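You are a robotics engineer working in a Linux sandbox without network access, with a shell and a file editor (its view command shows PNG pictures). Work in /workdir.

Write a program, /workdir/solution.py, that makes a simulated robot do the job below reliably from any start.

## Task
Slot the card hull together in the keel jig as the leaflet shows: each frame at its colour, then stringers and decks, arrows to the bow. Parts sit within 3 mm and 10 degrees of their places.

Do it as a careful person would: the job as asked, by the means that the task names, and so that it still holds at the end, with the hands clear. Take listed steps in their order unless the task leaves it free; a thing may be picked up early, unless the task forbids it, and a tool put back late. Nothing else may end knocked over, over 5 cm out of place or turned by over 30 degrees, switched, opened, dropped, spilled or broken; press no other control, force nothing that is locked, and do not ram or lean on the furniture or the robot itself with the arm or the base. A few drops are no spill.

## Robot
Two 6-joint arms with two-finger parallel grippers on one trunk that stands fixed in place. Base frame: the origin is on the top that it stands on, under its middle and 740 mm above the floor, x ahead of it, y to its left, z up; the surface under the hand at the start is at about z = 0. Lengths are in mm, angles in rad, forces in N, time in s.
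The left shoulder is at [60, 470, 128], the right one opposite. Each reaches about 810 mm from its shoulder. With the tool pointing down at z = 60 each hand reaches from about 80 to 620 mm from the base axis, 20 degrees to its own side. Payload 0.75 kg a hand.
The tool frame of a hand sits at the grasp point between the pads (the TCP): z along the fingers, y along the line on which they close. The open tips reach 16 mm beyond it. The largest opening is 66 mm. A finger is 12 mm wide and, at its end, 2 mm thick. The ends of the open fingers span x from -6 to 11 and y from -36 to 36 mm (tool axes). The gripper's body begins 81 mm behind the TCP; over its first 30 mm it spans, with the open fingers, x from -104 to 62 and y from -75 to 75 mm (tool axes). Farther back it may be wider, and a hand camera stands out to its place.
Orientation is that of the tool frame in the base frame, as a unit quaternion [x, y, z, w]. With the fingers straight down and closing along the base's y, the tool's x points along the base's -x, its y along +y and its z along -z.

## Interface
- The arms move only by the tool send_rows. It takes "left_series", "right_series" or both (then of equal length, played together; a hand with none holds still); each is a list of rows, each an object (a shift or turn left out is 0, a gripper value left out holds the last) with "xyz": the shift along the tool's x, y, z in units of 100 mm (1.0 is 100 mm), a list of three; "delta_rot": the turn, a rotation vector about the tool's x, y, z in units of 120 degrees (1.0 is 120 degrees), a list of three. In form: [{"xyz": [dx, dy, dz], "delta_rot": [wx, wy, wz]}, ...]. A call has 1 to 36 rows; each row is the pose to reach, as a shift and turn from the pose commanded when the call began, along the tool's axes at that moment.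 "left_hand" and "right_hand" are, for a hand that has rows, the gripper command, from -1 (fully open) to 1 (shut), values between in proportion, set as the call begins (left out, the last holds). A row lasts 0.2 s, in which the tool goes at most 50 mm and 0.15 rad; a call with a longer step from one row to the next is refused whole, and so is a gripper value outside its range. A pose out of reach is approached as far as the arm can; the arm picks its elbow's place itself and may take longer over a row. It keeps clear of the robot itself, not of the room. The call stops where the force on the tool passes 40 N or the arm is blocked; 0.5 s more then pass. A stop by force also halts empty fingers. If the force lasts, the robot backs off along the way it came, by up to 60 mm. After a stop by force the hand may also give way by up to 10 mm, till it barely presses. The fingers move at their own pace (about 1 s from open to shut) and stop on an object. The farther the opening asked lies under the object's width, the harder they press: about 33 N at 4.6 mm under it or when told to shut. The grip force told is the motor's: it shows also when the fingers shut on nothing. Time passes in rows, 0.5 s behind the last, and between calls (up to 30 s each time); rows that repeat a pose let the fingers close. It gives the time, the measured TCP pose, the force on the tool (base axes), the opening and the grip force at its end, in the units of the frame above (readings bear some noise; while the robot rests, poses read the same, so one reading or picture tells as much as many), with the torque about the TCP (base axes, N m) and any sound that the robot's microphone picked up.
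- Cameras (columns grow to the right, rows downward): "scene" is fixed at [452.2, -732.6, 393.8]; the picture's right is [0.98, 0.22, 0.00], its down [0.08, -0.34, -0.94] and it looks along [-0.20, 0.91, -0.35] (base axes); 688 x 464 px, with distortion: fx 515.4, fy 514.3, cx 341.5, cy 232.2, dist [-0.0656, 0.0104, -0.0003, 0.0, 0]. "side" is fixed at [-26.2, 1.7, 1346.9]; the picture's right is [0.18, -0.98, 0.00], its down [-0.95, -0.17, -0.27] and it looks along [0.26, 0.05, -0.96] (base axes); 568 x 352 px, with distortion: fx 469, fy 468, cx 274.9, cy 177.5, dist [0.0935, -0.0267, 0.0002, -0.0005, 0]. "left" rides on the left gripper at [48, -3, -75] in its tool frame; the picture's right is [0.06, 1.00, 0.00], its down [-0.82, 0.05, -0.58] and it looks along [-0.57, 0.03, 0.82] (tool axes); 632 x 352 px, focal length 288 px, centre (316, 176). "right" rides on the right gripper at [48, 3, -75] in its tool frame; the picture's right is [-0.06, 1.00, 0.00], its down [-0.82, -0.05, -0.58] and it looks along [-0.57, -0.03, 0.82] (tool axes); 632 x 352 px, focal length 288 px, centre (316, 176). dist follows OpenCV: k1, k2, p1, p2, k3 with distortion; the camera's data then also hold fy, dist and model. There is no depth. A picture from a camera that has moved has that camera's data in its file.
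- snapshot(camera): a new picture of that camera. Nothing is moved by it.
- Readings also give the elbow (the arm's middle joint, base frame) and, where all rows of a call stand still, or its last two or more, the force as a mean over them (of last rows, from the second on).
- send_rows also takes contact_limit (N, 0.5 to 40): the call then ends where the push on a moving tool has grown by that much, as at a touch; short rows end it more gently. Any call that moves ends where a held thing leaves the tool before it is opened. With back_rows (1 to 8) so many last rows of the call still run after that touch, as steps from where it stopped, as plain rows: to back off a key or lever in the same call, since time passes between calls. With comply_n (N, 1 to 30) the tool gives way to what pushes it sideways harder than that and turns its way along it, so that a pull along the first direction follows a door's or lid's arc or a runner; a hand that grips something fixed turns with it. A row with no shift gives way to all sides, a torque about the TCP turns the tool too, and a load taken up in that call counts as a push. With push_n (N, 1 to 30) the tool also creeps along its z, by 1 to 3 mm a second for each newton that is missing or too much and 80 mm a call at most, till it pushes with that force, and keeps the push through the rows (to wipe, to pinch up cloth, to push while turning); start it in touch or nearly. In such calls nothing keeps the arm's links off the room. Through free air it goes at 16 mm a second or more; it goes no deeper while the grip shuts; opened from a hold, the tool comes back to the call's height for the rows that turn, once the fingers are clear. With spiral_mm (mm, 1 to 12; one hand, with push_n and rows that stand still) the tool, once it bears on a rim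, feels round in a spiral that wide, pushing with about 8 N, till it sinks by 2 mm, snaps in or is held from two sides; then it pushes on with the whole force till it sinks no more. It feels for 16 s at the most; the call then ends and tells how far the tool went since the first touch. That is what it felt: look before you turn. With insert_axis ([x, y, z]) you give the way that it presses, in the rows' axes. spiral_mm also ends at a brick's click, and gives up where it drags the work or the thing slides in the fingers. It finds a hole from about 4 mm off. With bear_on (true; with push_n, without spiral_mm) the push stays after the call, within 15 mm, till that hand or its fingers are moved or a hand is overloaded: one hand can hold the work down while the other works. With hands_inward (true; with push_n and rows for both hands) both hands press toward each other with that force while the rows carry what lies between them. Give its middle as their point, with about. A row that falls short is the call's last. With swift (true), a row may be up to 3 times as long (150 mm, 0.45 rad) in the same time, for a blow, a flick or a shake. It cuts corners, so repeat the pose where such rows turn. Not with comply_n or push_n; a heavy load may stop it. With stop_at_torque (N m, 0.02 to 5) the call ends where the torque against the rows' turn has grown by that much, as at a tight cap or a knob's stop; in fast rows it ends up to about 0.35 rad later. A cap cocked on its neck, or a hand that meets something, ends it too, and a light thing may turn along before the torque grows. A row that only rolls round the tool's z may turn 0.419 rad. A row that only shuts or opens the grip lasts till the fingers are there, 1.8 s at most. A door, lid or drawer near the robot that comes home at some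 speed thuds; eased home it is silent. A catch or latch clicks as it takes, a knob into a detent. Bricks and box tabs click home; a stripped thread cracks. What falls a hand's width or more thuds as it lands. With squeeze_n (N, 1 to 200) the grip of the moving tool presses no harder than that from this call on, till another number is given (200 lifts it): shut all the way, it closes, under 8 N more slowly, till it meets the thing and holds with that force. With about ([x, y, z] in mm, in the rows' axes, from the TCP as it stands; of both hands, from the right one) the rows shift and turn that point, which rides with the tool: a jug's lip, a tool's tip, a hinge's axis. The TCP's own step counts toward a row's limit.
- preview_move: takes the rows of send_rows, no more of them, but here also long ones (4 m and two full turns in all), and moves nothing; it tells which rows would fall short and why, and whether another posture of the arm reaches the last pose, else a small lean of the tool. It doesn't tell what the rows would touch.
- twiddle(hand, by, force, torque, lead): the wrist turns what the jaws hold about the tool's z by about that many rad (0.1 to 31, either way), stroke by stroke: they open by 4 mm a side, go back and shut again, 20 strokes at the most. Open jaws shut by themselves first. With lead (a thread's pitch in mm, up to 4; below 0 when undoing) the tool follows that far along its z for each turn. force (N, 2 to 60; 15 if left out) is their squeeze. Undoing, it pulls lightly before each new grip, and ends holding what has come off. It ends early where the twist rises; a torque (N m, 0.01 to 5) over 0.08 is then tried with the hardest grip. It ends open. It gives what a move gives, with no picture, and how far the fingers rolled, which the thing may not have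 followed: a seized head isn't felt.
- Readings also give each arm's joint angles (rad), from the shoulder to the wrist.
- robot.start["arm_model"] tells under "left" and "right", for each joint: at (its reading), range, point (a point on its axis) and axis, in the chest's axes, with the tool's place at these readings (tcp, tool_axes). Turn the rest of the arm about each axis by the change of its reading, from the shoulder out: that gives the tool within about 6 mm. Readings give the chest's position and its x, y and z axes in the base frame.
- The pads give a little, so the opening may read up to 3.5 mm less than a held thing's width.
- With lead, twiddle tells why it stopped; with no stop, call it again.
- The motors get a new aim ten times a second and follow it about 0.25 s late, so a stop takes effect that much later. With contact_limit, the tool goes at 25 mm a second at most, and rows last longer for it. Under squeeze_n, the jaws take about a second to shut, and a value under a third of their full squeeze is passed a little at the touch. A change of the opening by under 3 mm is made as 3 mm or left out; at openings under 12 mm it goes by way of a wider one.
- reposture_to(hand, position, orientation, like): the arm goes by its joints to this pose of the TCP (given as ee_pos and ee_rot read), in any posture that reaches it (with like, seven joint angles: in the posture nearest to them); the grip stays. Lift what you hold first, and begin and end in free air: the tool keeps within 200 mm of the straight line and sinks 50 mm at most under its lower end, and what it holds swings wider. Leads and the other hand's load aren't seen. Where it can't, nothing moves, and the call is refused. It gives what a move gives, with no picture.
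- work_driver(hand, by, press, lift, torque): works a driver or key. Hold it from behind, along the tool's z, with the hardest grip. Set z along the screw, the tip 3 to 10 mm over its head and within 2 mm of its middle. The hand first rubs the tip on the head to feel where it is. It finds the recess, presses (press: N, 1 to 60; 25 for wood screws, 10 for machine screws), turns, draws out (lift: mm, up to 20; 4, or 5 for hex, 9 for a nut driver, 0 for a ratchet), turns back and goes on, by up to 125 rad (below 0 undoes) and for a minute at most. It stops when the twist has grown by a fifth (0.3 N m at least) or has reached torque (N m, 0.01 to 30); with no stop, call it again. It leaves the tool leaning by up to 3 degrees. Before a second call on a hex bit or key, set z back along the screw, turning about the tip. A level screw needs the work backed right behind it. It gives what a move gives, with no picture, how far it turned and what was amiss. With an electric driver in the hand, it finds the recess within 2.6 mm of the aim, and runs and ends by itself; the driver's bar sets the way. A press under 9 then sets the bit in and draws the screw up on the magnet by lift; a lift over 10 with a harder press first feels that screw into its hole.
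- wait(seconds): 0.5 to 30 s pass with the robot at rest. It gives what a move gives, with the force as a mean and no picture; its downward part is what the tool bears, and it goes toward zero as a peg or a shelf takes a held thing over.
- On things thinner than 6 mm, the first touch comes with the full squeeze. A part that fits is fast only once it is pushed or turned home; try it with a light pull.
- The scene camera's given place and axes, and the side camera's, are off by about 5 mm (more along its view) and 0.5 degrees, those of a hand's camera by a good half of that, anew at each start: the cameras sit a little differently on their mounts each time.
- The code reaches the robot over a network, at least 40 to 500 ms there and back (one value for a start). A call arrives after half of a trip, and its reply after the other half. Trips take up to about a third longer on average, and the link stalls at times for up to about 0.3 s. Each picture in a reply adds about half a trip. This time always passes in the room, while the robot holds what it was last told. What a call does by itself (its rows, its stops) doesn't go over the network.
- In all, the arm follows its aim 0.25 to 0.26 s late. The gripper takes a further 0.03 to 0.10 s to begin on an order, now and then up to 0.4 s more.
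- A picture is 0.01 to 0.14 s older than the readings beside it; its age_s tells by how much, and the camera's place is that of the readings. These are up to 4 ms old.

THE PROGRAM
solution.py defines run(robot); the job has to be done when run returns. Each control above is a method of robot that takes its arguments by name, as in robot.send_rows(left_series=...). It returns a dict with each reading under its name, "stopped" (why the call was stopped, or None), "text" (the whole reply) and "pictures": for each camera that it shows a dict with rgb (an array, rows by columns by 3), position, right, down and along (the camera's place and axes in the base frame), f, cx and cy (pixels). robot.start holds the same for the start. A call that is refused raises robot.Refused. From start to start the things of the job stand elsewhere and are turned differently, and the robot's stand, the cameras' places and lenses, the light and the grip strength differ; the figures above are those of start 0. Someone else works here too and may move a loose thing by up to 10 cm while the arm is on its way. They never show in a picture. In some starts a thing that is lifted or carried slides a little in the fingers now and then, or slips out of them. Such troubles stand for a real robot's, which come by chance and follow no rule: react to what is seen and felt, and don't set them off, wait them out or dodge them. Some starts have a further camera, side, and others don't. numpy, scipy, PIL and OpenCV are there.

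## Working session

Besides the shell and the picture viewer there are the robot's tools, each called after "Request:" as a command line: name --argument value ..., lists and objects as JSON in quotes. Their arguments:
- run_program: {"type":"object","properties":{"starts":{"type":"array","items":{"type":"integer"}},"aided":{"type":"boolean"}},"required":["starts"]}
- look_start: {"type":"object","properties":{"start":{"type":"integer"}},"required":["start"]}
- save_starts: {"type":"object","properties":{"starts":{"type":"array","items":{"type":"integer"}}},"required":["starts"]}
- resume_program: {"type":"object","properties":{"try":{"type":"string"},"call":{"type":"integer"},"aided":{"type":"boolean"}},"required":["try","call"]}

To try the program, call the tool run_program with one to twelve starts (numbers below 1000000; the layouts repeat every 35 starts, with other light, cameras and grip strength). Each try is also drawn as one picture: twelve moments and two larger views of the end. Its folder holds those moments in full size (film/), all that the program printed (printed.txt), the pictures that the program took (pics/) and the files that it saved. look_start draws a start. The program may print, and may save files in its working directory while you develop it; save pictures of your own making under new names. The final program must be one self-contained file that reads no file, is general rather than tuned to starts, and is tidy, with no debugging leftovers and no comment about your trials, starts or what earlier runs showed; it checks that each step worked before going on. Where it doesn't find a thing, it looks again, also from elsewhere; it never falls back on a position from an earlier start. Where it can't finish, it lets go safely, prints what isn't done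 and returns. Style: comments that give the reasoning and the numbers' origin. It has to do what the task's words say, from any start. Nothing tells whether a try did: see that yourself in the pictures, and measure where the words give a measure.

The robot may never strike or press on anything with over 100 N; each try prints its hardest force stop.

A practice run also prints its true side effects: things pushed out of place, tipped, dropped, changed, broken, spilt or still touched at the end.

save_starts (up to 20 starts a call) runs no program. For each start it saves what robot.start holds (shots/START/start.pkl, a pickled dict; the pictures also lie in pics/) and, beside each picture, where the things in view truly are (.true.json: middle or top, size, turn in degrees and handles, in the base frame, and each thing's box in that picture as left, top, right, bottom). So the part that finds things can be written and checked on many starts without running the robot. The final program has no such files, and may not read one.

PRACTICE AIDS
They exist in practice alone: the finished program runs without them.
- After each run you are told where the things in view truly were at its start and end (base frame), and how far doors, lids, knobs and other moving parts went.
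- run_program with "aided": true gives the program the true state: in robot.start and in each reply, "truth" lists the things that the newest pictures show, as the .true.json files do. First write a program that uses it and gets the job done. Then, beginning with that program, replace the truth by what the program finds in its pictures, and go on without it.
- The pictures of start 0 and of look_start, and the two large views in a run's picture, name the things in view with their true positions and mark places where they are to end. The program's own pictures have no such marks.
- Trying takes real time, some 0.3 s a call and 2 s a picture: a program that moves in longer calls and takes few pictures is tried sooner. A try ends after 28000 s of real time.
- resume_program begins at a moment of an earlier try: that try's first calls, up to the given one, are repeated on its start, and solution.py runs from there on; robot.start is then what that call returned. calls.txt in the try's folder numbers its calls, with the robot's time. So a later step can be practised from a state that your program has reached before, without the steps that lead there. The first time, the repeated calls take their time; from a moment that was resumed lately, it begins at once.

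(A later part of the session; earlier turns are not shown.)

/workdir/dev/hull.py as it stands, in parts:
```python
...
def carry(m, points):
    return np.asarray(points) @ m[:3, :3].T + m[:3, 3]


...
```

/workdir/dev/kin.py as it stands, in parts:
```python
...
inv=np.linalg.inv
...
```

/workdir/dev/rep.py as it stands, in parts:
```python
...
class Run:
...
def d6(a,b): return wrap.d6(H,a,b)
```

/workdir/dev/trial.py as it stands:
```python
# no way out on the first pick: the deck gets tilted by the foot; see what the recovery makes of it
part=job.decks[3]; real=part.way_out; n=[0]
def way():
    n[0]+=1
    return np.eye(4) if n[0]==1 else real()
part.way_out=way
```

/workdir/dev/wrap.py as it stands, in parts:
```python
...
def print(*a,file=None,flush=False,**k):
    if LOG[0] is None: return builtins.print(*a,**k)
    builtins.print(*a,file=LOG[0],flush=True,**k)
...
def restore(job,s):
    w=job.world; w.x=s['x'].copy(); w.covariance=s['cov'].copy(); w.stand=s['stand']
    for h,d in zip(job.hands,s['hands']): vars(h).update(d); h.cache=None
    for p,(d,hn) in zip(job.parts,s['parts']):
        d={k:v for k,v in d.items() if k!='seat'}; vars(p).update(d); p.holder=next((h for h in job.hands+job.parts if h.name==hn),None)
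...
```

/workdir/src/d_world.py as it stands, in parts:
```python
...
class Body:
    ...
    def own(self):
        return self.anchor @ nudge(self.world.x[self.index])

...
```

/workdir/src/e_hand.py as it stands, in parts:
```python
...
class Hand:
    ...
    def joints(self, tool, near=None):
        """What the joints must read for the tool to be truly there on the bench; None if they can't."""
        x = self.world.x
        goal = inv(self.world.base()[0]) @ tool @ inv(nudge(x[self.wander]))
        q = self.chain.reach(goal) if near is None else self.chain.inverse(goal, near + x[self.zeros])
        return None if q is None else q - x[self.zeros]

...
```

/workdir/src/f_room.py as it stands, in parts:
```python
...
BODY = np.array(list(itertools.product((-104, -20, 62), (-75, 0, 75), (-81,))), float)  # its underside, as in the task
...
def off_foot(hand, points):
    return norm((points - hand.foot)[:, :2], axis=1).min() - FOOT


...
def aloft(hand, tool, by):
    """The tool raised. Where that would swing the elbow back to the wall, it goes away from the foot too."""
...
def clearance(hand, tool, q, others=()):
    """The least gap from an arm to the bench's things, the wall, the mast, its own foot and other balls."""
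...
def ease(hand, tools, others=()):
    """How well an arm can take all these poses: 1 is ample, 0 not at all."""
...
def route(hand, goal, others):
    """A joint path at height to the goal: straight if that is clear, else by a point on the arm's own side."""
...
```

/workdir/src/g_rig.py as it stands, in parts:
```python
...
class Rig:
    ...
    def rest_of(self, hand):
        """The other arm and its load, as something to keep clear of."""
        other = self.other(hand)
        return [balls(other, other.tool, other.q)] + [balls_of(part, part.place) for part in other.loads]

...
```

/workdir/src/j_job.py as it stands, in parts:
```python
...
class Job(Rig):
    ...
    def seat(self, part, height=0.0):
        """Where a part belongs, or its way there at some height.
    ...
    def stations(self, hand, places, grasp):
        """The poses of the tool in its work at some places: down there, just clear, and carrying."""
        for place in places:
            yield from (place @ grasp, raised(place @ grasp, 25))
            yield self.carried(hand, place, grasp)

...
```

```bash
cd /workdir; cat src/i_parts.py src/h_find.py
```

```text
# ---------------------------------------------------------------- the parts

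SNUG = spread((0.3, 0.3, 0.1), (1, 1, 1))  # how a part stands in its slot in the rack
LOOSE = spread((4, 4, 0.3), (0.2, 0.2, 3))  # how well spot() tells the pose of a part that lies flat
ASKEW = spread(6, (8, 8, 4))                # and of one that has fallen, and may lean on something
# That lands on the table, the rack or the hull, and lies flat there or leans by up to some 40 degrees.
FALLS = list(itertools.product((0, 22, 78), (0, 0.7)))


class Part(Body):
    """A part with what the hands must know of it.

    seat     its place in the keel's axes
    entry    the height over the seat at which it first meets something
    throats  the heights at which a mouth ends in its slot: there it can catch
    keys     the points that have to be in line for it to go in
    widths   what the fingers hold, by the axis along which they close
    grips    the tool's poses in its axes, each with a merit from 0 to 1
    """
    squeeze = 200         # the most that the fingers may press, in N: no limit on card held by its faces
    sways = (2, 3, 4, 4)  # how far it is rocked where it catches, try by try
    leeway = (3, 3)       # how far it may be off its seat in x and y: the task's measure
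    facings = (90, -90)   # the directions from which the other hand best watches it go in
    gape = 18             # how much wider than it the fingers come down
    slides = ()           # the shifts along its y from which a fit in the hand has to be tried too
    strays = [(0, 0)]     # the shifts from which it is sought where it should stand
    spare_grips = ()      # those that are only good for moving it to a shelf

    def __init__(self, world, name, shape, seat, entry, throats, keys, widths, grips):
        super().__init__(world, name, shape)
        self.seat, self.entry, self.throats, self.keys = seat, entry, throats, np.array(keys, float)
        self.widths, self.grips = widths, grips
        self.across = min(widths)  # the axis along which it is held
        self.rest = 0.0            # the height of what it lies on; None if it has fallen
        self.hint = None           # where it was last made out, while its place isn't known
        self.source = None         # where it was last taken from
        self.grasp = None          # and how
        self.shelf = None          # where it is to be set down for the other arm
        world.parts.append(self)

    @property
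    def hand(self):
        return self.holder if isinstance(self.holder, Hand) else None

    @property
    def width(self):
        return self.widths[self.across]

    @property
    def span(self):
        """The width from corner to corner."""
        return norm(list(self.widths.values()))

    @property
    def pinch(self):
        """Its point between the fingertips, while it is held."""
        return carry(inv(self.own()), TIP)

    def lose(self):
        self.hint, self.anchor, self.holder = self.place, None, None

    def pass_to(self, holder, doubt):
        """Leaves it where it is, but has it go with another holder from now on."""
        place, self.holder = self.place, holder
        self.put(inv(holder.locate()[0]) @ place if holder else place, doubt)

    def sliding(self, slack):
        """The doubt of a part between the pads: they keep it square, but in their plane it can slide."""
        square = np.arange(3) == self.across
        return spread(np.where(square, 0.3, slack), np.where(square, slack, 0.5))

    def standing(self, slack):
        """The doubt of a part in a slot: it can only slide along that, and lean a little."""
        along = np.arange(3) == 1 - self.across
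        return spread(np.where(along, slack, 0.3), np.where(along, 1, 0.4))

    def spun(self, yaw):
        """The turn about the vertical between its keys, in its own axes."""
        middle = shift(*self.keys.mean(0))
        return middle @ turn(z=yaw) @ inv(middle)

    def slips(self):
        """The poses in the hand from which it is sought, each with its doubt: first as it was."""
        return [(self.own(), self.sliding(slack)) for slack in (2, 4, 8, 8)]

    def way_out(self):
        """The shift after which nothing overhangs it."""
        return np.eye(4)

    def shelves(self):
        """The places where one arm can set it down for the other."""
        return []


def grips(points, facings, leans, best_lean):
    return [(grip(np.array(point, float), facing, lean), 1 - abs(lean - best_lean) / 100 - abs(point[1]) / 400)
            for point in points for facing in facings for lean in leans]


class Keel(Part):
    """The keel is taken between two slots, and low down, so that it can't swing."""
    facings = (45, -45)

    def __init__(self, world):
        super().__init__(world, 'keel', keel_shape(), np.eye(4), 18, [13.5], [(0, -205, 0), (0, 174, 0)], {0: 4},
                         grips([(0, y, 32) for y in range(-86, 125, 42)], (90, -90), range(0, 31, 10), 0))


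class Frame(Part):
    """A frame is taken 10 deep and beside its middle, where the tips don't meet the keel and its tabs."""

    def __init__(self, world, colour):
        super().__init__(world, colour + ' frame', frame_shape(colour), shift(0, STATIONS[colour], 2), 50, [42, 22],
                         [(0, 0, 0), (0, 0, 24)], {1: 4}, grips([(-13, 0, 40)], (0,), range(15, 36, 5), 20))

    def shelves(self):
        """The rack's empty slots."""
        taken = [part.place[:2, 3] for part in self.world.parts if part.anchor is not None]
        return [slot for slot in RACK_SLOTS if norm(taken - slot[:2, 3], axis=1).min() > 30]


class Stringer(Part):
    """A stringer is taken between two frames, and clear of the cheeks of its rests."""
    # Lengthwise only the end frames stop it, 2.5 off its seat, and they turn away if it pushes them.
    # So it has to be set by eye, and is started afresh rather than rocked.
    leeway = (3, 2)
    sways = (0, 0, 0, 1.5, 0, 0, 2)
    facings = (30, -30)
    slides = (4, -4, 8, -8, 12, -12, 16, -16)
    # It can stand anywhere along its rests, and in the gaps between their cheeks, 12 from its fellow.
    strays = sorted(itertools.product((0, 15, -15), range(-96, 97, 4)), key=norm)
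    gape = 11

    def __init__(self, world, name, x):
        super().__init__(world, name + ' stringer', stringer_shape(), shift(x, -44, 36), 16, [12],
                         [(0, -140, 0), (0, 140, 0)], {0: 4},
                         grips([(0, y, 8) for y in (-42, 0, 42)], (90, -90), range(0, 31, 10), 0))

    def stress(self, points):
        """Only its short ends tell where it is lengthwise, so they count as much as the long edges."""
        return np.where((np.abs(points[:, 1]) > 139.5) & (points[:, 2] < 15.5), 5.0, 1.0)

    def put(self, anchor, doubt, about=(0, 0, 0)):
        """Other edges are easily taken for those ends, so no single fit may move it far lengthwise."""
        super().put(anchor, np.minimum(doubt, (np.inf, 0.8, np.inf, np.inf, np.inf, np.inf)), about)


class Deck(Part):
    """A deck is taken by its knob, across the keel: then the camera sees one of its slots."""
    # That squeezes it in its own plane, where it bears some 20 N but buckles under the full 33.
    squeeze = 14
    # The tabs have no lead across the keel, and a deck that rubs on them drags the hull along in the
    # jig's play. So a fresh start does more than rocking, and that has to be wide.
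    sways = (0, 0, 0, 5, 0, 0, 6)

    def __init__(self, world, name):
        _, _, slots, y = DECKS[name]
        knob, leans = [(0, np.mean(slots), 8.5)], range(-30, 31, 10)
        super().__init__(world, name + ' deck', deck_shape(name), shift(0, y, 52), 8, [8], [(0, s, 0) for s in slots],
                         {0: 24, 1: 18}, grips(knob, (90, -90), leans, 0))
        # Close to an arm's foot the gripper may only have room lengthwise, or over the knob's corners.
        self.spare_grips = [(grasp, merit - (0.7 if facing % 90 else 0.5)) for facing in range(0, 360, 15)
                            if facing % 180 != 90 for grasp, merit in grips(knob, [facing], leans, 0)]

    def standing(self, slack):
        """It lies flat, unless it has fallen."""
        tilt = 0.5 if self.rest is not None else slack
        return spread((slack, slack, tilt), (tilt, tilt, slack / 3))

    def slips(self):
        """A light touch at its rim swings it round the line between the pads."""
        swings = [shift(*TIP) @ turn(y=by) @ shift(*-TIP) for by in (12, -12, 24, -24, 36, -36)]
        return super().slips() + [(swing @ self.own(), self.sliding(4)) for swing in swings]

    def way_out(self):
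        """It can lie under the hull's side, or at an arm's foot; 15 more leaves it room to turn there."""
        outline = carry(self.place, self.shape.faces[0])
        rim = np.linspace(outline, np.roll(outline, 1, 0), 6).reshape(-1, 3)
        for by in sorted(itertools.product(range(-60, 61, 4), range(-60, 61, 4), [0]), key=norm):
            if not (over_hull(rim + by, 5) & (rim[:, 2] < 30)).any():
                if all(off_foot(hand, rim + by) > 15 for hand in self.world.hands):
                    return shift(*by)
        return np.eye(4)

    def shelves(self):
        """The tops of the emptied rack's cheeks, 22 high, straight ahead of the robot."""
        ahead = carry(self.world.base()[0], (350, 0, 0))[1]
        return [shift(0, y, 22) @ turn(z=yaw) for y in (ahead, ahead + 40, ahead - 40) if abs(y) < 130
                for yaw in (0, 180, 90, -90)]


# ---------------------------------------------------------------- finding parts by colour

def tinted(picture, drawing):
    """The picture's hues, less the light's and the camera's cast, as the bench's known paints show it."""
    known = np.isin(drawing.paints, ('mat', 'wood'))[drawing.face]
    if known.sum() < 500:
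        return picture.hues
    return picture.hues - np.median(picture.hues[known] - drawing.hues[drawing.face[known]], 0).astype(np.float32)


def unlike(hues, paint, shades=(1, 0.7)):
    """The squared distance of hues from a paint in the likeliest shade. Strong colours scatter more."""
    wanted = hues_of(np.outer(shades, PAINT[paint]))
    scatter = np.r_[0.45, np.full(2, 0.06 + 0.11 * norm(wanted[0, 1:]))].astype(np.float32)
    return np.min([np.sum(((hues - shaded) / scatter) ** 2, -1) for shaded in wanted], 0)


def rack_colours(world, views, frames):
    """The frames' colours along the rack, from pictures of it: each colour is given out once."""
    shapes, seen = [frame_shape(colour) for colour in ('red', 'blue')], [[] for _ in RACK_SLOTS]
    for picture, viewer in views:
        # What a slot shows with the narrowest frames in the rack as well as with the widest is its own frame.
        drawings = [world.draw(picture, viewer, [(shape, slot) for slot in RACK_SLOTS], frames) for shape in shapes]
        hues = tinted(picture, drawings[1])
        for k, pixels in enumerate(seen):
            own = np.all([drawing.owner[drawing.face] == k for drawing in drawings], 0)
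            pixels.append(hues[cv2.erode(own.astype(np.uint8), np.ones((3, 3))) > 0])
    seen = [np.vstack(pixels) for pixels in seen]
    if min(map(len, seen)) < 20:
        return None
    costs = [[np.log1p(unlike(pixels, colour, (1, 0.7, 0.5, 0.35))).mean() for colour in FRAMES] for pixels in seen]
    return [list(FRAMES)[k] for k in linear_sum_assignment(costs)[1]]


def probes(shape, random):
    """Points on a part's upper faces with the paint that each should show, and points round the part.

    Each paint gets as many points as it has area, within 12 to 60, so that a knob counts too.
    """
    upper = [k for k, normal in enumerate(shape.normals) if normal[2] > 0.9]
    flat = random.uniform(shape.corners[:, :2].min(0) - 9, shape.corners[:, :2].max(0) + 9, (1500, 2))
    depth = np.array([[cv2.pointPolygonTest(shape.faces[k][:, :2].astype(np.float32), tuple(p), True) for p in flat]
                      for k in upper])
    on = {}
    for i, k in enumerate(upper):
        if shape.paints[k] not in ('none', 'ink'):
            bare = flat[(depth[i] > 0.7) & (depth[i + 1:] < -2).all(0)]
            on[shape.paints[k]] = np.insert(bare[:max(12, min(60, len(bare) // 10))], 2, shape.faces[k][0, 2], 1)
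    return on, np.insert(flat[(depth[0] < -2) & (depth[0] > -9)][:60], 2, shape.faces[upper[0]][0, 2], 1)


def on_table(points):
    """Which points lie where a part of this kit can be: another kit has the table from y = -420 on."""
    return (np.abs(points[:, :2] - (-100, 100)) < (380, 530)).all(1)


def spot(world, picture, viewer, part, rest, lean, middle, radius):
    """The likeliest pose of a part that is the right way up on the height rest, and its score from 0 to 1.

    It may lean on something by up to lean. Only places within a radius of some middle come into question.
    """
    random, camera = world.random, viewer.camera()[0]
    on, around = probes(part.shape, random)
    drawing = world.draw(picture, viewer, without=[part])
    pixels = np.dstack(np.indices(picture.size[::-1])[::-1])
    rays = np.insert((pixels - picture.centre) / picture.focal, 2, 1, 2) @ camera[:3, :3].T
    hues, cover = tinted(picture, drawing), drawing.near.astype(np.float32)
    cover[[0, -1]] = cover[:, [0, -1]] = 1  # what is outside the picture is hidden too
    likes = [np.exp(-0.25 * unlike(hues, paint)) for paint in on]
    # The main paint must not go on round the part; where that is hidden, it counts half.
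    tests = [(like, points, 0) for like, points in zip(likes, on.values())] + [(1 - likes[0], around, 0.5)]
    rays = rays[(likes[0] > 0.4) & (rays[..., 2] < np.minimum((rest + 2 - camera[2, 3]) * cover, -1e-3))]
    rays /= rays[:, 2:]  # each now rises by 1
    spots = camera[:3, 3] + rays * (rest - camera[2, 3])
    near = on_table(spots) & (norm((spots - middle)[:, :2], axis=1) < radius)
    rays = rays[near][np.unique(np.round(spots[near] / 3), axis=0, return_index=True)[1]]
    if len(rays) < 20:
        return None, 0.0

    def laid(guesses):
        """The turns and origins for rows of x, y, a lean about both, and a yaw. Its low edge is some 50 out."""
        leans, yaws = (Rotation.from_rotvec(guesses[:, 2:] * axes) for axes in ((1, 1, 0), UP))
        return (leans * yaws).as_matrix(), np.c_[guesses[:, :2], rest + 50 * np.sin(leans.magnitude())]

    def share(layer, points, if_hidden):
        points = carry(inv(camera), points @ turns.swapaxes(1, 2) + origins[:, None])
        pixels = picture.pixels(points)
        return np.where(sample(cover, pixels) * points[..., 2] > 1, if_hidden, sample(layer, pixels)).mean(1)

    # Each first guess lays some point of the part on a pixel of its paint, turned any way. The best breed.
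    guesses = random.uniform(-1, 1, (6000, 5)) * (0, 0, lean, lean, np.pi)
    turns, origins = laid(guesses)
    points = origins + np.einsum('nij,nj->ni', turns, random.choice(tests[0][1], len(guesses)))
    shown = camera[:3, 3] + random.choice(rays, len(guesses)) * (points[:, 2:] - camera[2, 3])
    guesses[:, :2] = (shown - points)[:, :2]
    for size in (8, 8, 6, 6, 4, 3, 2, 1.5, 1, 0):
        turns, origins = laid(guesses)
        shares = [share(*test) for test in tests]
        score = (shares[0] + shares[-1] - 1) * (0.5 + 0.5 * shares[-2])
        best = np.argsort(-score)[:80]
        guesses = np.tile(guesses[best], (12, 1))
        guesses[80:] += random.normal(size=guesses[80:].shape) * size * (1, 1, lean / 60, lean / 60, 1 / 50)
    return pose(turns[best[0]], origins[best[0]]), score.max()


def arrow_contrast(world, view, deck, yaw):
    """How much darker than the deck beside it a picture is where the arrow is, were the deck turned by yaw.

    The arrow gives 0.6 to 1.5 and bare card under 0.15. None if that place doesn't show.
    """
    (picture, viewer), drawing = view, world.draw(*view)
    points = np.array([(x, deck.keys[0, 1] + y, 4) for x in (0, -7, 7) for y in (10, 11.5)])
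    pixels = picture.pixels(carry(inv(viewer.camera()[0]) @ deck.place @ deck.spun(yaw), points))
    columns, rows = np.round(pixels).astype(int).T
    if (pixels < 1).any() or (pixels > picture.size - 2).any():
        return None
    faces = drawing.face[rows, columns]
    if (drawing.owner[faces] != world.bodies().index(deck)).any() or (drawing.paints[faces] == 'block').any():
        return None
    light = np.log(sample(picture.smooth, pixels[None])[0].max(1) + 10).reshape(3, 2).mean(1)
    return light[1:].min() - light[0]
```

```bash
cd /workdir; grep -v "see \|spot\|arrow" runs/022_start1212/log.txt | cut -c1-220 | tail -90; cat runs/022_start1212/printed.txt | tail -20
```

```text
   989.9 c642 l  6 to [-117.7 -131.    95. ] miss [ 5.2 -0.3 29.4 -2.5 -0.1  1.3] open 23.3 grip 13.9 F [-0.  9. 35.]
      ->  off [ 2.6  0.3 42.  -2.5 -2.2  1.5]
   !! send_rows stopped in row 15 (left hand): the force on the tool passed its limit at 42 N (the readings are from after the stop); the commanded pose is now the measured one
TROUBLE the left arm stopped: stopped in row 15 (left hand): the force on the tool passed its limit at 42 N (the readings are from after the stop); the commanded pose is now the measured one
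   994.4 c645 l  9 to [-115.3 -131.7   95. ] miss [ 3.3 -1.8 29.1 -2.4 -0.3  1.2] open 23.3 grip 13.3 F [0. 1. 0.]
RECOVER [c645] stern deck
PUT_BACK [c645] stern deck
TROUBLE the right arm finds no place to look from
RELEASE [c645] stern deck
TROUBLE the left arm finds no way
RECOVER [c645] stern deck
FIT_IN [c645] stern deck
   996.7 c647 l  2 to [-115.3 -131.7  125.9] miss [-2.5  0.8 -1.1 -0.  -0.  -0.1] open 23.3 grip 13.0 F [-0.  0. -9.]
   997.6 c648 r  1 to [-112.3 -282.9  213.5] miss [ 0.9 -0.4 -0.  -0.   0.4 -0. ] open 65.9 grip 0.0 F [-0. -0.  0.]
      ->  off [-1.3 -0.3 42.9  0.1  1.5 -0.2]
SET_IN [c650] left stern deck
  1001.0 c651 l  6 to [-117.6 -131.1   95. ] miss [ 5.7 -0.5 29.5 -2.6 -0.   1.3] open 23.3 grip 13.3 F [ 1.  8. 36.]
      ->  off [ 3.1  0.1 42.2 -2.4 -2.   1.5]
  1005.4 c654 l  9 to [-115.2 -131.8   95. ] miss [ 3.9 -1.5 29.4 -2.6 -0.4  0.9] open 23.3 grip 13.2 F [-14.  24.  26.]
   !! send_rows stopped in row 13 (left hand): the force on the tool passed its limit at 43 N (the readings are from after the stop); the commanded pose is now the measured one
TROUBLE the left arm stopped: stopped in row 13 (left hand): the force on the tool passed its limit at 43 N (the readings are from after the stop); the commanded pose is now the measured one
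  1008.6 c655 l 12 to [-115.2 -131.8   83. ] miss [ 3.7 -0.9 43.9 -3.6 -0.4  1.1] open 23.3 grip 13.5 F [-0.  0.  0.]
RECOVER [c655] stern deck
PUT_BACK [c655] stern deck
TROUBLE the right arm finds no place to look from
RELEASE [c655] stern deck
TROUBLE the left arm finds no way
RECOVER [c655] stern deck
FIT_IN [c655] stern deck
  1011.0 c657 l  2 to [-115.2 -131.8  125.9] miss [-1.4 -0.9 -3.6  0.3 -0.1 -0.1] open 23.3 grip 12.9 F [ 2.  0. -9.]
  1011.8 c658 r  1 to [-112.3 -282.9  213.6] miss [ 0.9 -0.5  0.2 -0.2  0.4 -0. ] open 65.9 grip 0.1 F [ 0. -0.  0.]
      ->  off [-1.2 -1.2 39.9  0.3  1.6 -0.1]
SET_IN [c660] left stern deck
  1015.4 c661 l  6 to [-117.3 -131.3   95. ] miss [ 4.2 -2.2 29.2 -2.5  0.1  1.1] open 23.3 grip 13.3 F [-1.  9. 37.]
      ->  off [ 2.  -1.9 41.9 -2.4 -1.4  1.1]
   !! send_rows stopped in row 13 (left hand): the force on the tool passed its limit at 43 N (the readings are from after the stop); the commanded pose is now the measured one
TROUBLE the left arm stopped: stopped in row 13 (left hand): the force on the tool passed its limit at 43 N (the readings are from after the stop); the commanded pose is now the measured one
  1019.4 c664 l  8 to [-115.5 -131.8   95.1] miss [ 2.9 -2.  29.6 -2.6  0.2  1. ] open 23.3 grip 13.2 F [0. 2. 1.]
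RECOVER [c664] stern deck
PUT_BACK [c664] stern deck
TROUBLE the right arm finds no place to look from
RELEASE [c664] stern deck
TROUBLE the left arm finds no way
RECOVER [c664] stern deck
FIT_IN [c664] stern deck
  1021.8 c666 l  2 to [-115.5 -131.8  125.9] miss [-1.7  1.  -2.1  0.3  0.2  0. ] open 23.3 grip 13.1 F [ 2.  0. -9.]
  1022.6 c667 r  1 to [-112.5 -283.   213.6] miss [ 0.9 -0.1 -0.  -0.2  0.4 -0. ] open 65.9 grip 0.0 F [4. 1. 2.]
      ->  off [-1.3  0.3 41.4  0.3  1.7  0. ]
SET_IN [c669] left stern deck
  1026.0 c670 l  6 to [-117.3 -131.1   95.1] miss [ 4.3 -1.5 28.8 -2.5  0.2  1.1] open 23.3 grip 13.0 F [-1. 12. 34.]
      ->  off [ 2.3 -0.7 41.6 -2.2 -1.6  1.3]
  1029.9 c673 l  8 to [-115.2 -131.8   95.1] miss [ 2.7 -1.5 30.2 -2.9 -0.3  0.6] open 23.3 grip 13.4 F [-12.  24.  26.]
   !! send_rows stopped in row 13 (left hand): the force on the tool passed its limit at 42 N (the readings are from after the stop); the commanded pose is now the measured one
TROUBLE the left arm stopped: stopped in row 13 (left hand): the force on the tool passed its limit at 42 N (the readings are from after the stop); the commanded pose is now the measured one
  1033.0 c674 l 12 to [-115.2 -131.8   83.1] miss [ 4.3 -1.8 44.4 -3.6  0.1  1.3] open 23.3 grip 13.5 F [-0.  0.  1.]
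RECOVER [c674] stern deck
PUT_BACK [c674] stern deck
TROUBLE the right arm finds no place to look from
RELEASE [c674] stern deck
TROUBLE the left arm finds no way
RECOVER [c674] stern deck
TROUBLE the stern deck cannot be put in its place
FINISH [c674]
PUT_BACK [c674] stern deck
TROUBLE the right arm finds no place to look from
RELEASE [c674] stern deck
TROUBLE the left arm finds no way
PUT_BACK [c674] stern deck
TROUBLE the right arm finds no place to look from
RELEASE [c674] stern deck
TROUBLE the left arm finds no way
RELEASE [c674] stern deck
TROUBLE the left arm finds no way
  1037.6 c675 r  9 to [-120.  -365.3  215. ] miss [ 3.6  3.1 -4.8 -0.4  0.9  0.6] open 65.9 grip 0.1 F [-6. -6. -5.]
END keel [267.6  71.6  44.3] off [-0.3 -0.7  0.1 -0.1  2.7 -0. ]
END red frame [269.  217.1  41.9] off [ 1.5  0.5  0.9  0.1 -1.8  0.9]
END orange frame [268.9 174.2  41.1] off [ 0.6 -0.   0.1  0.9  0.5 -0.3]
END yellow frame [268.  132.5  41. ] off [-0.1 -0.  -0.1  0.3  0.6 -1.1]
END green frame [267.9  90.3  41.7] off [ 0.4  0.   0.5  0.7 -0.2 -0.9]
END teal frame [267.4  49.1  41.2] off [-0.1  0.3 -0.1 -0.5  0.3 -0.1]
END blue frame [267.2   6.7  41.4] off [ 0.1  0.2 -0.1  0.3 -0.1 -0.4]
END purple frame [267.  -35.3  41.2] off [ 0.2  0.3 -0.4  0.6 -0.1 -0.3]
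END pink frame [266.8 -77.2  41.5] off [ 0.3  0.1 -0.1 -0.2 -0.3 -0.3]
END black frame [ 266.4 -118.7   41.1] off [ 0.   1.  -0.6  0.8 -0.1  0. ]
END far stringer [289.1  28.9  57.8] off [ 0.4  1.5  0.5  0.5 -9.   0.2]
END near stringer [246.5  26.7  59. ] off [ 0.5 -1.1 -0.4 -0.   0.3 -0.3]
END bow deck [269.7 227.1  75.7] off [-0.2 -0.6  0.3 -0.3 -0.4 -0.5]
END fore deck [269.7 112.1  75.6] off [ 0.4  0.4 -0.   0.2 -0.2  0.1]
END middle deck [268.4   6.3  76. ] off [-0.2 -0.2  0.1  1.5 -0.3 -0.1]
END stern deck [273.1 -89.6 123.5] off [ 5.  -3.  47.3 -3.8 -0.2  1.2]
A step failed: the left arm stopped: stopped in row 15 (left hand): the force on the tool passed its limit at 42 N (the readings are from after the stop); the commanded pose is now the measured one.
A step failed: the right arm finds no place to look from.
A step failed: the left arm finds no way.
A step failed: the left arm stopped: stopped in row 13 (left hand): the force on the tool passed its limit at 43 N (the readings are from after the stop); the commanded pose is now the measured one.
A step failed: the right arm finds no place to look from.
A step failed: the left arm finds no way.
A step failed: the left arm stopped: stopped in row 13 (left hand): the force on the tool passed its limit at 43 N (the readings are from after the stop); the commanded pose is now the measured one.
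A step failed: the right arm finds no place to look from.
A step failed: the left arm finds no way.
A step failed: the left arm stopped: stopped in row 13 (left hand): the force on the tool passed its limit at 42 N (the readings are from after the stop); the commanded pose is now the measured one.
A step failed: the right arm finds no place to look from.
A step failed: the left arm finds no way.
A step failed: the stern deck cannot be put in its place.
A step failed: the right arm finds no place to look from.
A step failed: the left arm finds no way.
A step failed: the right arm finds no place to look from.
A step failed: the left arm finds no way.
A step failed: the left arm finds no way.
Not in place: stern deck.
real 463 cpu 37 sim 1037.6
```

```bash
cd /workdir; cat dev/wrap.py; cat dev/rep.py; cat build.sh mkdev.sh; ls runs/022_start1212 runs/022_start1212/ck | head -40
```

```text
"""Development wrapper: logs, overlays, checkpoints."""
import sys, time, pickle, os, traceback, glob
import numpy as np, cv2
from kin import Log
np.set_printoptions(suppress=True, linewidth=220, precision=1)
import builtins
def print(*a,file=None,flush=False,**k):
    if LOG[0] is None: return builtins.print(*a,**k)
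    builtins.print(*a,file=LOG[0],flush=True,**k)
LOG=[None]
def overlay(H,picture,world,viewer,sc=2):
    found=world.measure([(picture,viewer)],world.bodies(),world.covariance,3)
    im=cv2.resize(np.ascontiguousarray(picture.rgb[:,:,::-1]),None,fx=sc,fy=sc,interpolation=cv2.INTER_CUBIC)
    for f in found:
        r,w=H.match(f['offsets'],f['weights'],0.8)
        for p,n,k in zip(f['pixels'],f['normals'],w):
            c=(0,255,0) if k>0.5 else (255,0,255)
            t=np.array([n[1],-n[0]])*1.2; a=((p+t+0.5)*sc-0.5)*16; b=((p-t+0.5)*sc-0.5)*16
            cv2.line(im,tuple(a.astype(int).tolist()),tuple(b.astype(int).tolist()),c,1,cv2.LINE_AA,4)
    return im
def d6(H,a,b):
    d=H.difference(a,b); return np.r_[d[:3],np.degrees(d[3:])]
def plain(v): return isinstance(v,(np.ndarray,float,int,bool,type(None),str))
def state_of(job):
    w=job.world
    return dict(x=w.x.copy(),cov=w.covariance.copy(),stand=w.stand,
        hands=[{k:v for k,v in vars(h).items() if plain(v) and k!='cache'} for h in job.hands],
        parts=[(dict(anchor=p.anchor,hint=p.hint,rest=p.rest,source=p.source,grasp=p.grasp,shelf=p.shelf,across=p.across),p.holder and p.holder.name) for p in job.parts])
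def restore(job,s):
    w=job.world; w.x=s['x'].copy(); w.covariance=s['cov'].copy(); w.stand=s['stand']
    for h,d in zip(job.hands,s['hands']): vars(h).update(d); h.cache=None
    for p,(d,hn) in zip(job.parts,s['parts']):
        d={k:v for k,v in d.items() if k!='seat'}; vars(p).update(d); p.holder=next((h for h in job.hands+job.parts if h.name==hn),None)
def instrument(H, save=True):
    S=dict(t=0,n=0,pic=0,deep=0)
    call0=H.Rig.call
    def call(self,control,**k):
        S['job']=self
        r=call0(self,control,**k); S['t']=r['time']; S['n']+=1; S['r']=r
        if r['stopped'] or 'out of reach' in r['text']: print('   !!',control,r['stopped'] or 'out of reach')
        for line in r['text'].split('\n'):
            if 'sound' in line or 'thud' in line or 'click' in line: print('   !!',line[:200])
        return r
    H.Rig.call=call
    follow0=H.Rig.follow
    def follow(self,hand,path,*a,**k):
        w=self.world; want=w.base()[0]@hand.chain.forward(path[-1]+w.x[hand.zeros])[0]@H.nudge(w.x[hand.wander])
        try: follow0(self,hand,path,*a,**k)
        finally:
            print(f"  {S['t']:6.1f} c{S['n']+S['pic']} {hand.name[0]} {len(path):2} to {want[:3,3]} miss {d6(H,want,hand.tool)} open {hand.opening} grip {S['r'][hand.name+'_grip_force']} F {np.round(S['r'][hand.name+'_force'])}")
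    H.Rig.follow=follow
    view0=H.Rig.view
    def view(self,hand):
        S['pic']+=1; S['job']=self; v=view0(self,hand); v[0].no=S['pic']; return v
    H.Rig.view=view
    def tally(w,b): return ' '.join(f"{f['support']:.2f}/{len(f['rows'])}" for f in w.edges if f['body'] is b)
    def where(b):
        d=d6(H,S['job'].seat(b),b.place)
        return f"off {d}" if np.linalg.norm(d[:2])<30 else f"at {b.place[:3,3]} {H.heading(b.place):.1f}"
    def keep(w,views):
        if save:
            os.makedirs('ov',exist_ok=True)
            for p,v in views: cv2.imwrite(f"ov/{getattr(p,'no',0):03}_{getattr(v,'name','fixed')}.jpg",overlay(H,p,w,v),[1,85])
    see0=H.World.see
    def see(self,views,doubtful=(),far=False):
        before=[v.camera()[0] for p,v in views]; B=[(b,b.own()) for b in doubtful]; t0=time.process_time()
        ok=see0(self,views,doubtful,far)
        msg=f"      see {' '.join(str(getattr(p,'no',0))+getattr(v,'name','fixed')[0] for p,v in views)} {'' if ok else 'FAILED '}{tally(self,self.bench)} {time.process_time()-t0:.1f}s"
        for (p,v),c in zip(views,before):
            if hasattr(v,'mount'): d=d6(H,c@H.inv(v.mount),v.tool); msg+=f" ({np.linalg.norm(d[:3]):.1f} {np.linalg.norm(d[3:]):.1f})"
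        for b,o in B: msg+=f" | {b.name.split()[0]} {tally(self,b)} by {d6(H,np.eye(4),H.inv(o)@b.own())} {where(b)}" if b is B[-1][0] else f" | hull {d6(H,H.KEEL_SEAT,b.place)[[0,1,2,4]]}"
        print(msg)
        if not S['deep']: keep(self,views)
        return ok
    H.World.see=see
    seek0=H.World.seek
    def seek(self,views,part,guesses,*a,**k):
        if save: S['log'].note('seek',dict(no=[getattr(p,'no',0) for p,v in views],part=part.name,guesses=guesses,a=a,state=state_of(S['job']))) if len(views) else 0
        S['deep']+=1
        try: ok=seek0(self,views,part,guesses,*a,**k)
        finally: S['deep']-=1
        if not ok: print('      SEEK FAILED',part.name)
        elif k.get('enough'): print('      -> ',where(part))
        keep(self,views); return ok
    H.World.seek=seek
    spot0=H.spot
    def spot(world,picture,viewer,part,rest,*a,**k):
        m,sc=spot0(world,picture,viewer,part,rest,*a,**k)
        print(f"      spot {part.name} {sc:.2f}",*(() if m is None else (m[:3,3],round(H.heading(m))))); return m,sc
    H.Job.build.__globals__['spot']=spot
    arrow0=H.Job.heed_arrow
    def arrow(self,views,part):
        if part in self.decks: print('      arrow',[[None if (c:=H.arrow_contrast(self.world,v,part,y)) is None else round(float(c),2) for y in (0,180)] for v in views])
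        r=arrow0(self,views,part)
        if r: print('      TURNED ROUND')
        return r
    H.Job.heed_arrow=arrow
    for name in 'review set_down pick set_in let_go fit_in locate inspect pass_on feel_in recover finish retrieve release put_back'.split():
        if hasattr(H.Job,name):
            def mk(f,name):
                def g(self,*a,**k):
                    S['job']=self
                    if name in('fit_in','set_in','recover','locate') and save and S['n']:
                        os.makedirs('ck',exist_ok=True); pickle.dump((state_of(self),dict(S,job=None,log=None,r=None)),open(f"ck/{S['n']+S['pic']}.pkl",'wb'))
                    print(name.upper(),f"[c{S['n']+S['pic']}]",*[getattr(x,'name','') for x in a],*[f"grasp {H.carry(x,H.TIP)} z {x[:3,2].round(2).tolist()}" for x in a if isinstance(x,np.ndarray) and x.shape==(4,4)],flush=True)
                    return f(self,*a,**k)
                return g
            setattr(H.Job,name,mk(getattr(H.Job,name),name))
    init0=H.Trouble.__init__
    def init(self,*a): print('TROUBLE',*a); init0(self,*a)
    H.Trouble.__init__=init
    return S
def main(H,robot):
    LOG[0]=open('log.txt','w'); S=instrument(H); t0=time.time(); c0=time.process_time(); log=S['log']=Log(robot)
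    try:
        if robot.start['time']>0.5:   # resumed: /workdir/dev/resume.txt names the folder and the call
            folder,call=open('/workdir/dev/resume.txt').read().split()[:2]
            now=log.start; log.start=pickle.load(open(f'{folder}/log.pkl','rb'))[2]
            if log.start['time']>0.5: log.start=pickle.load(open(f'{folder}/first.pkl','rb'))
            pickle.dump(log.start,open('first.pkl','wb'))
            st,s=pickle.load(open(f'{folder}/ck/{call}.pkl','rb')); S.update(t=s['t'],n=s['n'],pic=s['pic'])
            def begin(job):
                restore(job,st); S['job']=job
                for p in job.parts[1:]:
                    if p.holder is None and job.seated(p): p.pass_to(job.keel,H.spread(.2,.4))
                if os.path.exists('/workdir/dev/trial.py'): exec(open('/workdir/dev/trial.py').read(),dict(vars(H),job=job,S=S,robot=log))
            H.Job.begin=begin
        elif os.path.exists('/workdir/dev/trial0.py'):
            job=S['job']=H.Job(log); job.begin(); exec(open('/workdir/dev/trial0.py').read(),dict(vars(H),job=job,S=S,robot=log)); raise SystemExit
        H.run(log)
    except SystemExit: pass
    except Exception: traceback.print_exc(file=sys.stdout); traceback.print_exc(file=LOG[0])
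    job=S['job']; B=H.inv(job.world.base()[0])
    for p in job.parts:
        if p.anchor is not None:
            c=p.shape.corners; print('END',p.name,H.carry(B@p.place,(c.min(0)+c.max(0))/2),'off',d6(H,job.seat(p),p.place))
    builtins.print('real',round(time.time()-t0),'cpu',round(time.process_time()-c0),'sim',S['t'])
# replay helpers
import sys; sys.path.insert(0,'/workdir/dev')
import hull as H, wrap, pickle, numpy as np, cv2, os
from hull import *
from kin import load
class Run:
    def __init__(s,folder):
        s.folder=folder; s.L=L=load(folder); s.start=L[0][2]
        if s.start['time']>0.5: s.start=pickle.load(open(folder+'/first.pkl','rb'))
        s.snaps=[r['pictures'][k['camera']] for n,k,r in L if n=='snapshot']; s.names=[k['camera'] for n,k,r in L if n=='snapshot']
        s.seeks=[r for n,k,r in L if n=='note' and k=='seek']
        s.off=0
        if L[0][2]['time']>0.5 and s.seeks:
            k=0
            for n,kk,r in L:
                if n=='snapshot': k+=1
                if n=='note' and kk=='seek': s.off=max(r['no'])-k; break
        class R: start=s.start
        s.job=Job(R)
    def setup(s,seek):
        wrap.restore(s.job,seek['state']); J=s.job
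        views=[(Picture(s.snaps[i-1-s.off]),next(h for h in J.hands if h.name==s.names[i-1-s.off])) for i in seek['no']]
        return J,views,next(p for p in J.parts if p.name==seek['part'])
def d6(a,b): return wrap.d6(H,a,b)
#!/bin/sh
cat /workdir/src/[a-z]_*.py > /workdir/dev/hull.py
#!/bin/sh
# solution.py = the program + a logging wrapper (development only)
/workdir/build.sh
{ cat /workdir/dev/hull.py; cat <<'X'


import sys, types; sys.path.insert(0, '/workdir/dev'); import wrap; cv2.setNumThreads(1)
_H = types.SimpleNamespace(**globals())
def run(robot): wrap.main(_H, robot)
X
} > /workdir/solution.py
runs/022_start1212:
calls.txt
ck
film
film.png
first.pkl
log.pkl
log.txt
ov
pics
printed.txt
solution.py

runs/022_start1212/ck:
544.pkl
554.pkl
556.pkl
564.pkl
584.pkl
589.pkl
594.pkl
598.pkl
603.pkl
607.pkl
612.pkl
617.pkl
622.pkl
627.pkl
632.pkl
636.pkl
641.pkl
645.pkl
650.pkl
655.pkl
660.pkl
664.pkl
669.pkl
674.pkl
```

```bash
cd /workdir; grep -v "see \|spot\|arrow" runs/022_start1212/log.txt | cut -c1-200 | grep -n "PICK\|FIT_IN\|CHOOSE" | head; grep -v "see \|spot\|arrow" runs/022_start1212/log.txt | cut -c1-200 | sed -n '/PICK.*stern/,+26p' | head -60
```

```text
9:FIT_IN [c544] far stringer
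10:PICK [c544] left far stringer  grasp [0. 0. 8.] z [0.0, 0.0, -1.0]
22:FIT_IN [c556] far stringer
35:FIT_IN [c564] stern deck
41:PICK [c567] left stern deck  grasp [ 0.  10.   8.5] z [-0.0, -0.34, -0.94]
63:FIT_IN [c589] stern deck
79:FIT_IN [c598] stern deck
95:FIT_IN [c607] stern deck
112:FIT_IN [c617] stern deck
129:FIT_IN [c627] stern deck
PICK [c567] left stern deck  grasp [ 0.  10.   8.5] z [-0.0, -0.34, -0.94]
   890.4 c568 l 23 to [-162.2  406.   123.7] miss [ 2.4 -1.8  0.1  0.3 -0.2  0.1] open 65.9 grip 0.1 F [-2.  3.  3.]
   892.9 c570 l  8 to [-162.2  406.    47.1] miss [ 0.1 -0.7 -1.   0.1 -0.2  0.4] open 42.2 grip 0.0 F [ 0. -1.  8.]
   894.7 c572 l  4 to [-162.1  405.9   22.1] miss [ 0.8 -0.5 -1.3  0.1 -0.2 -0. ] open 42.2 grip 0.0 F [ 2. -0.  9.]
   896.2 c574 l  2 to [-162.1  405.9   22.1] miss [ 3.6  0.  -0.  -0.2 -0.4 -0.2] open 42.2 grip 0.0 F [-5. -0. -7.]
   897.6 c575 l  2 to [-162.   405.9   22.1] miss [-0.9 -0.3 -1.2 -0.1  0.2  0.4] open 42.2 grip 0.1 F [10. -0. -4.]
   899.5 c576 l  6 to [-163.   405.6   20.9] miss [-0.5  0.3 -0.2  0.2  0.1  0.1] open 23.3 grip 13.1 F [-3.  2.  0.]
   901.3 c577 l  5 to [-163.5  405.9   43.6] miss [-0.1 -1.1 -0.2  0.   0.2  0. ] open 23.3 grip 13.6 F [  2.   0. -12.]
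   903.5 c578 l  8 to [-163.6  404.9  133.6] miss [ 1.1 -1.5  0.4 -0.1  0.1 -0.4] open 23.3 grip 13.4 F [  1.  -2. -10.]
      ->  at [-168.4  407.2  106.6] -121.7
   905.8 c580 l  4 to [-162.3  403.   170.4] miss [ 0.5 -0.1 -0.1 -0.1  0.1 -0.2] open 23.3 grip 13.1 F [  2.  -1. -10.]
   911.6 c581 l 26 to [-118.5 -131.6  126. ] miss [ 1.   0.7  0.6 -0.3 -0.1 -0.1] open 23.3 grip 13.6 F [-5. 13.  3.]
   912.5 c582 r  1 to [-114.7 -282.8  213.4] miss [ 0.3  0.6  1.5  0.2 -0.1  0.4] open 65.9 grip 0.1 F [ 8. 10.  2.]
      ->  off [ 0.4  0.7 44.4 -0.  -0.4 -0. ]
SET_IN [c584] left stern deck
   915.4 c585 l  7 to [-118.4 -131.8   94.9] miss [ 4.1  0.  28.1 -2.3 -1.2  0.6] open 23.3 grip 13.0 F [-3. 11. 30.]
      ->  off [ 1.5 -0.  40.9 -2.2 -3.3  0.8]
   919.4 c588 l  8 to [-115.9 -132.    94.8] miss [ 4.3 -1.5 27.9 -2.1 -0.5  0.6] open 23.3 grip 13.2 F [-12.  23.  23.]
   !! send_rows stopped in row 14 (left hand): the force on the tool passed its limit at 50 N (the readings are from after the stop); the commanded pose is now the measured one
TROUBLE the left arm stopped: stopped in row 14 (left hand): the force on the tool passed its limit at 50 N (the readings are from after the stop); the commanded pose is now the measured one
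   922.8 c589 l 12 to [-115.9 -132.    82.8] miss [ 5.8 -1.5 43.7 -3.6 -0.1  1.4] open 23.3 grip 13.6 F [-1.  0.  1.]
RECOVER [c589] stern deck
FIT_IN [c589] stern deck
   924.7 c591 l  2 to [-115.9 -132.   125.9] miss [-0.6  0.8  3.2 -0.1  0.  -0. ] open 23.3 grip 13.0 F [ 2.  1. -8.]
   925.6 c592 r  1 to [-112.7 -283.1  213.4] miss [ 2.7  2.3 -2.7 -0.4  0.5 -0. ] open 65.9 grip 0.1 F [-9. -6. -6.]
      ->  off [-0.3 -0.2 46.7 -0.1  1.5 -0. ]
SET_IN [c594] left stern deck
```

```bash
cd /workdir/dev; cat > t23.py <<'E'
from rep import *
np.set_printoptions(suppress=True,precision=1,linewidth=200)
R=Run('/workdir/runs/022_start1212'); J=R.job
st,s=pickle.load(open(R.folder+'/ck/645.pkl','rb')); wrap.restore(J,st)
p=J.decks[3]; h=p.hand
print('tool',h.tool[:3,3],h.tool[:3,2],'foot',h.foot, 'source',p.source[:3,3])
print('tilt in hand',d6(p.grasp,inv(p.own())))
g=inv(p.own())
print('ease seat',ease(h,J.stations(h,[J.seat(p)],g)),[clearance(h,t,h.joints(t)) for t in J.stations(h,[J.seat(p)],g)])
print('body z', carry(J.seat(p)@g,BODY))
tool=p.source@p.grasp; goal=aloft(h,tool,h.tool[2,3]-tool[2,3]); print('goal',goal[:3,3],h.joints(goal))
load=carry(p.own(),p.shape.corners)
print('off_foot goal',off_foot(h,carry(goal,load)), 'low',carry(goal,load)[:,2].min())
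print(route(h,goal,J.rest_of(h)) is not None)
print('clear',clearance(h,h.tool,h.q,J.rest_of(h)),clearance(h,goal,h.joints(goal),J.rest_of(h)))
E
python3 t23.py
```

```text
tool [-111.9 -133.5  124.1] [ 0.  -0.9 -0.5] foot [-326.3  401.6   80.5] source [-177.9  415.6   -0.1]
tilt in hand [ -0.1   4.3  -6.3 -40.3  -1.    0.2]
ease seat 0.0 [np.float64(-32.317284218433876), np.float64(-7.317284218433876), np.float64(11.597044476627673)]
body z [[ -43.    -9.2   29.3]
 [-118.    -9.9   31.7]
 [-193.   -10.7   34.1]
 [ -40.3  -50.7  102.3]
 [-115.3  -51.4  104.7]
 [-190.3  -52.2  107. ]
 [ -37.7  -91.3  173.5]
 [-112.6  -92.   175.9]
 [-187.6  -92.7  178.3]]
goal [-162.1  405.9  124.1] [ 0.2 -0.3  2.3 -0.2  1.5 -0.3]
off_foot goal -0.5912406107275956 low 63.60935216952366
False
clear 4.661864684918129 64.93146231771215
```

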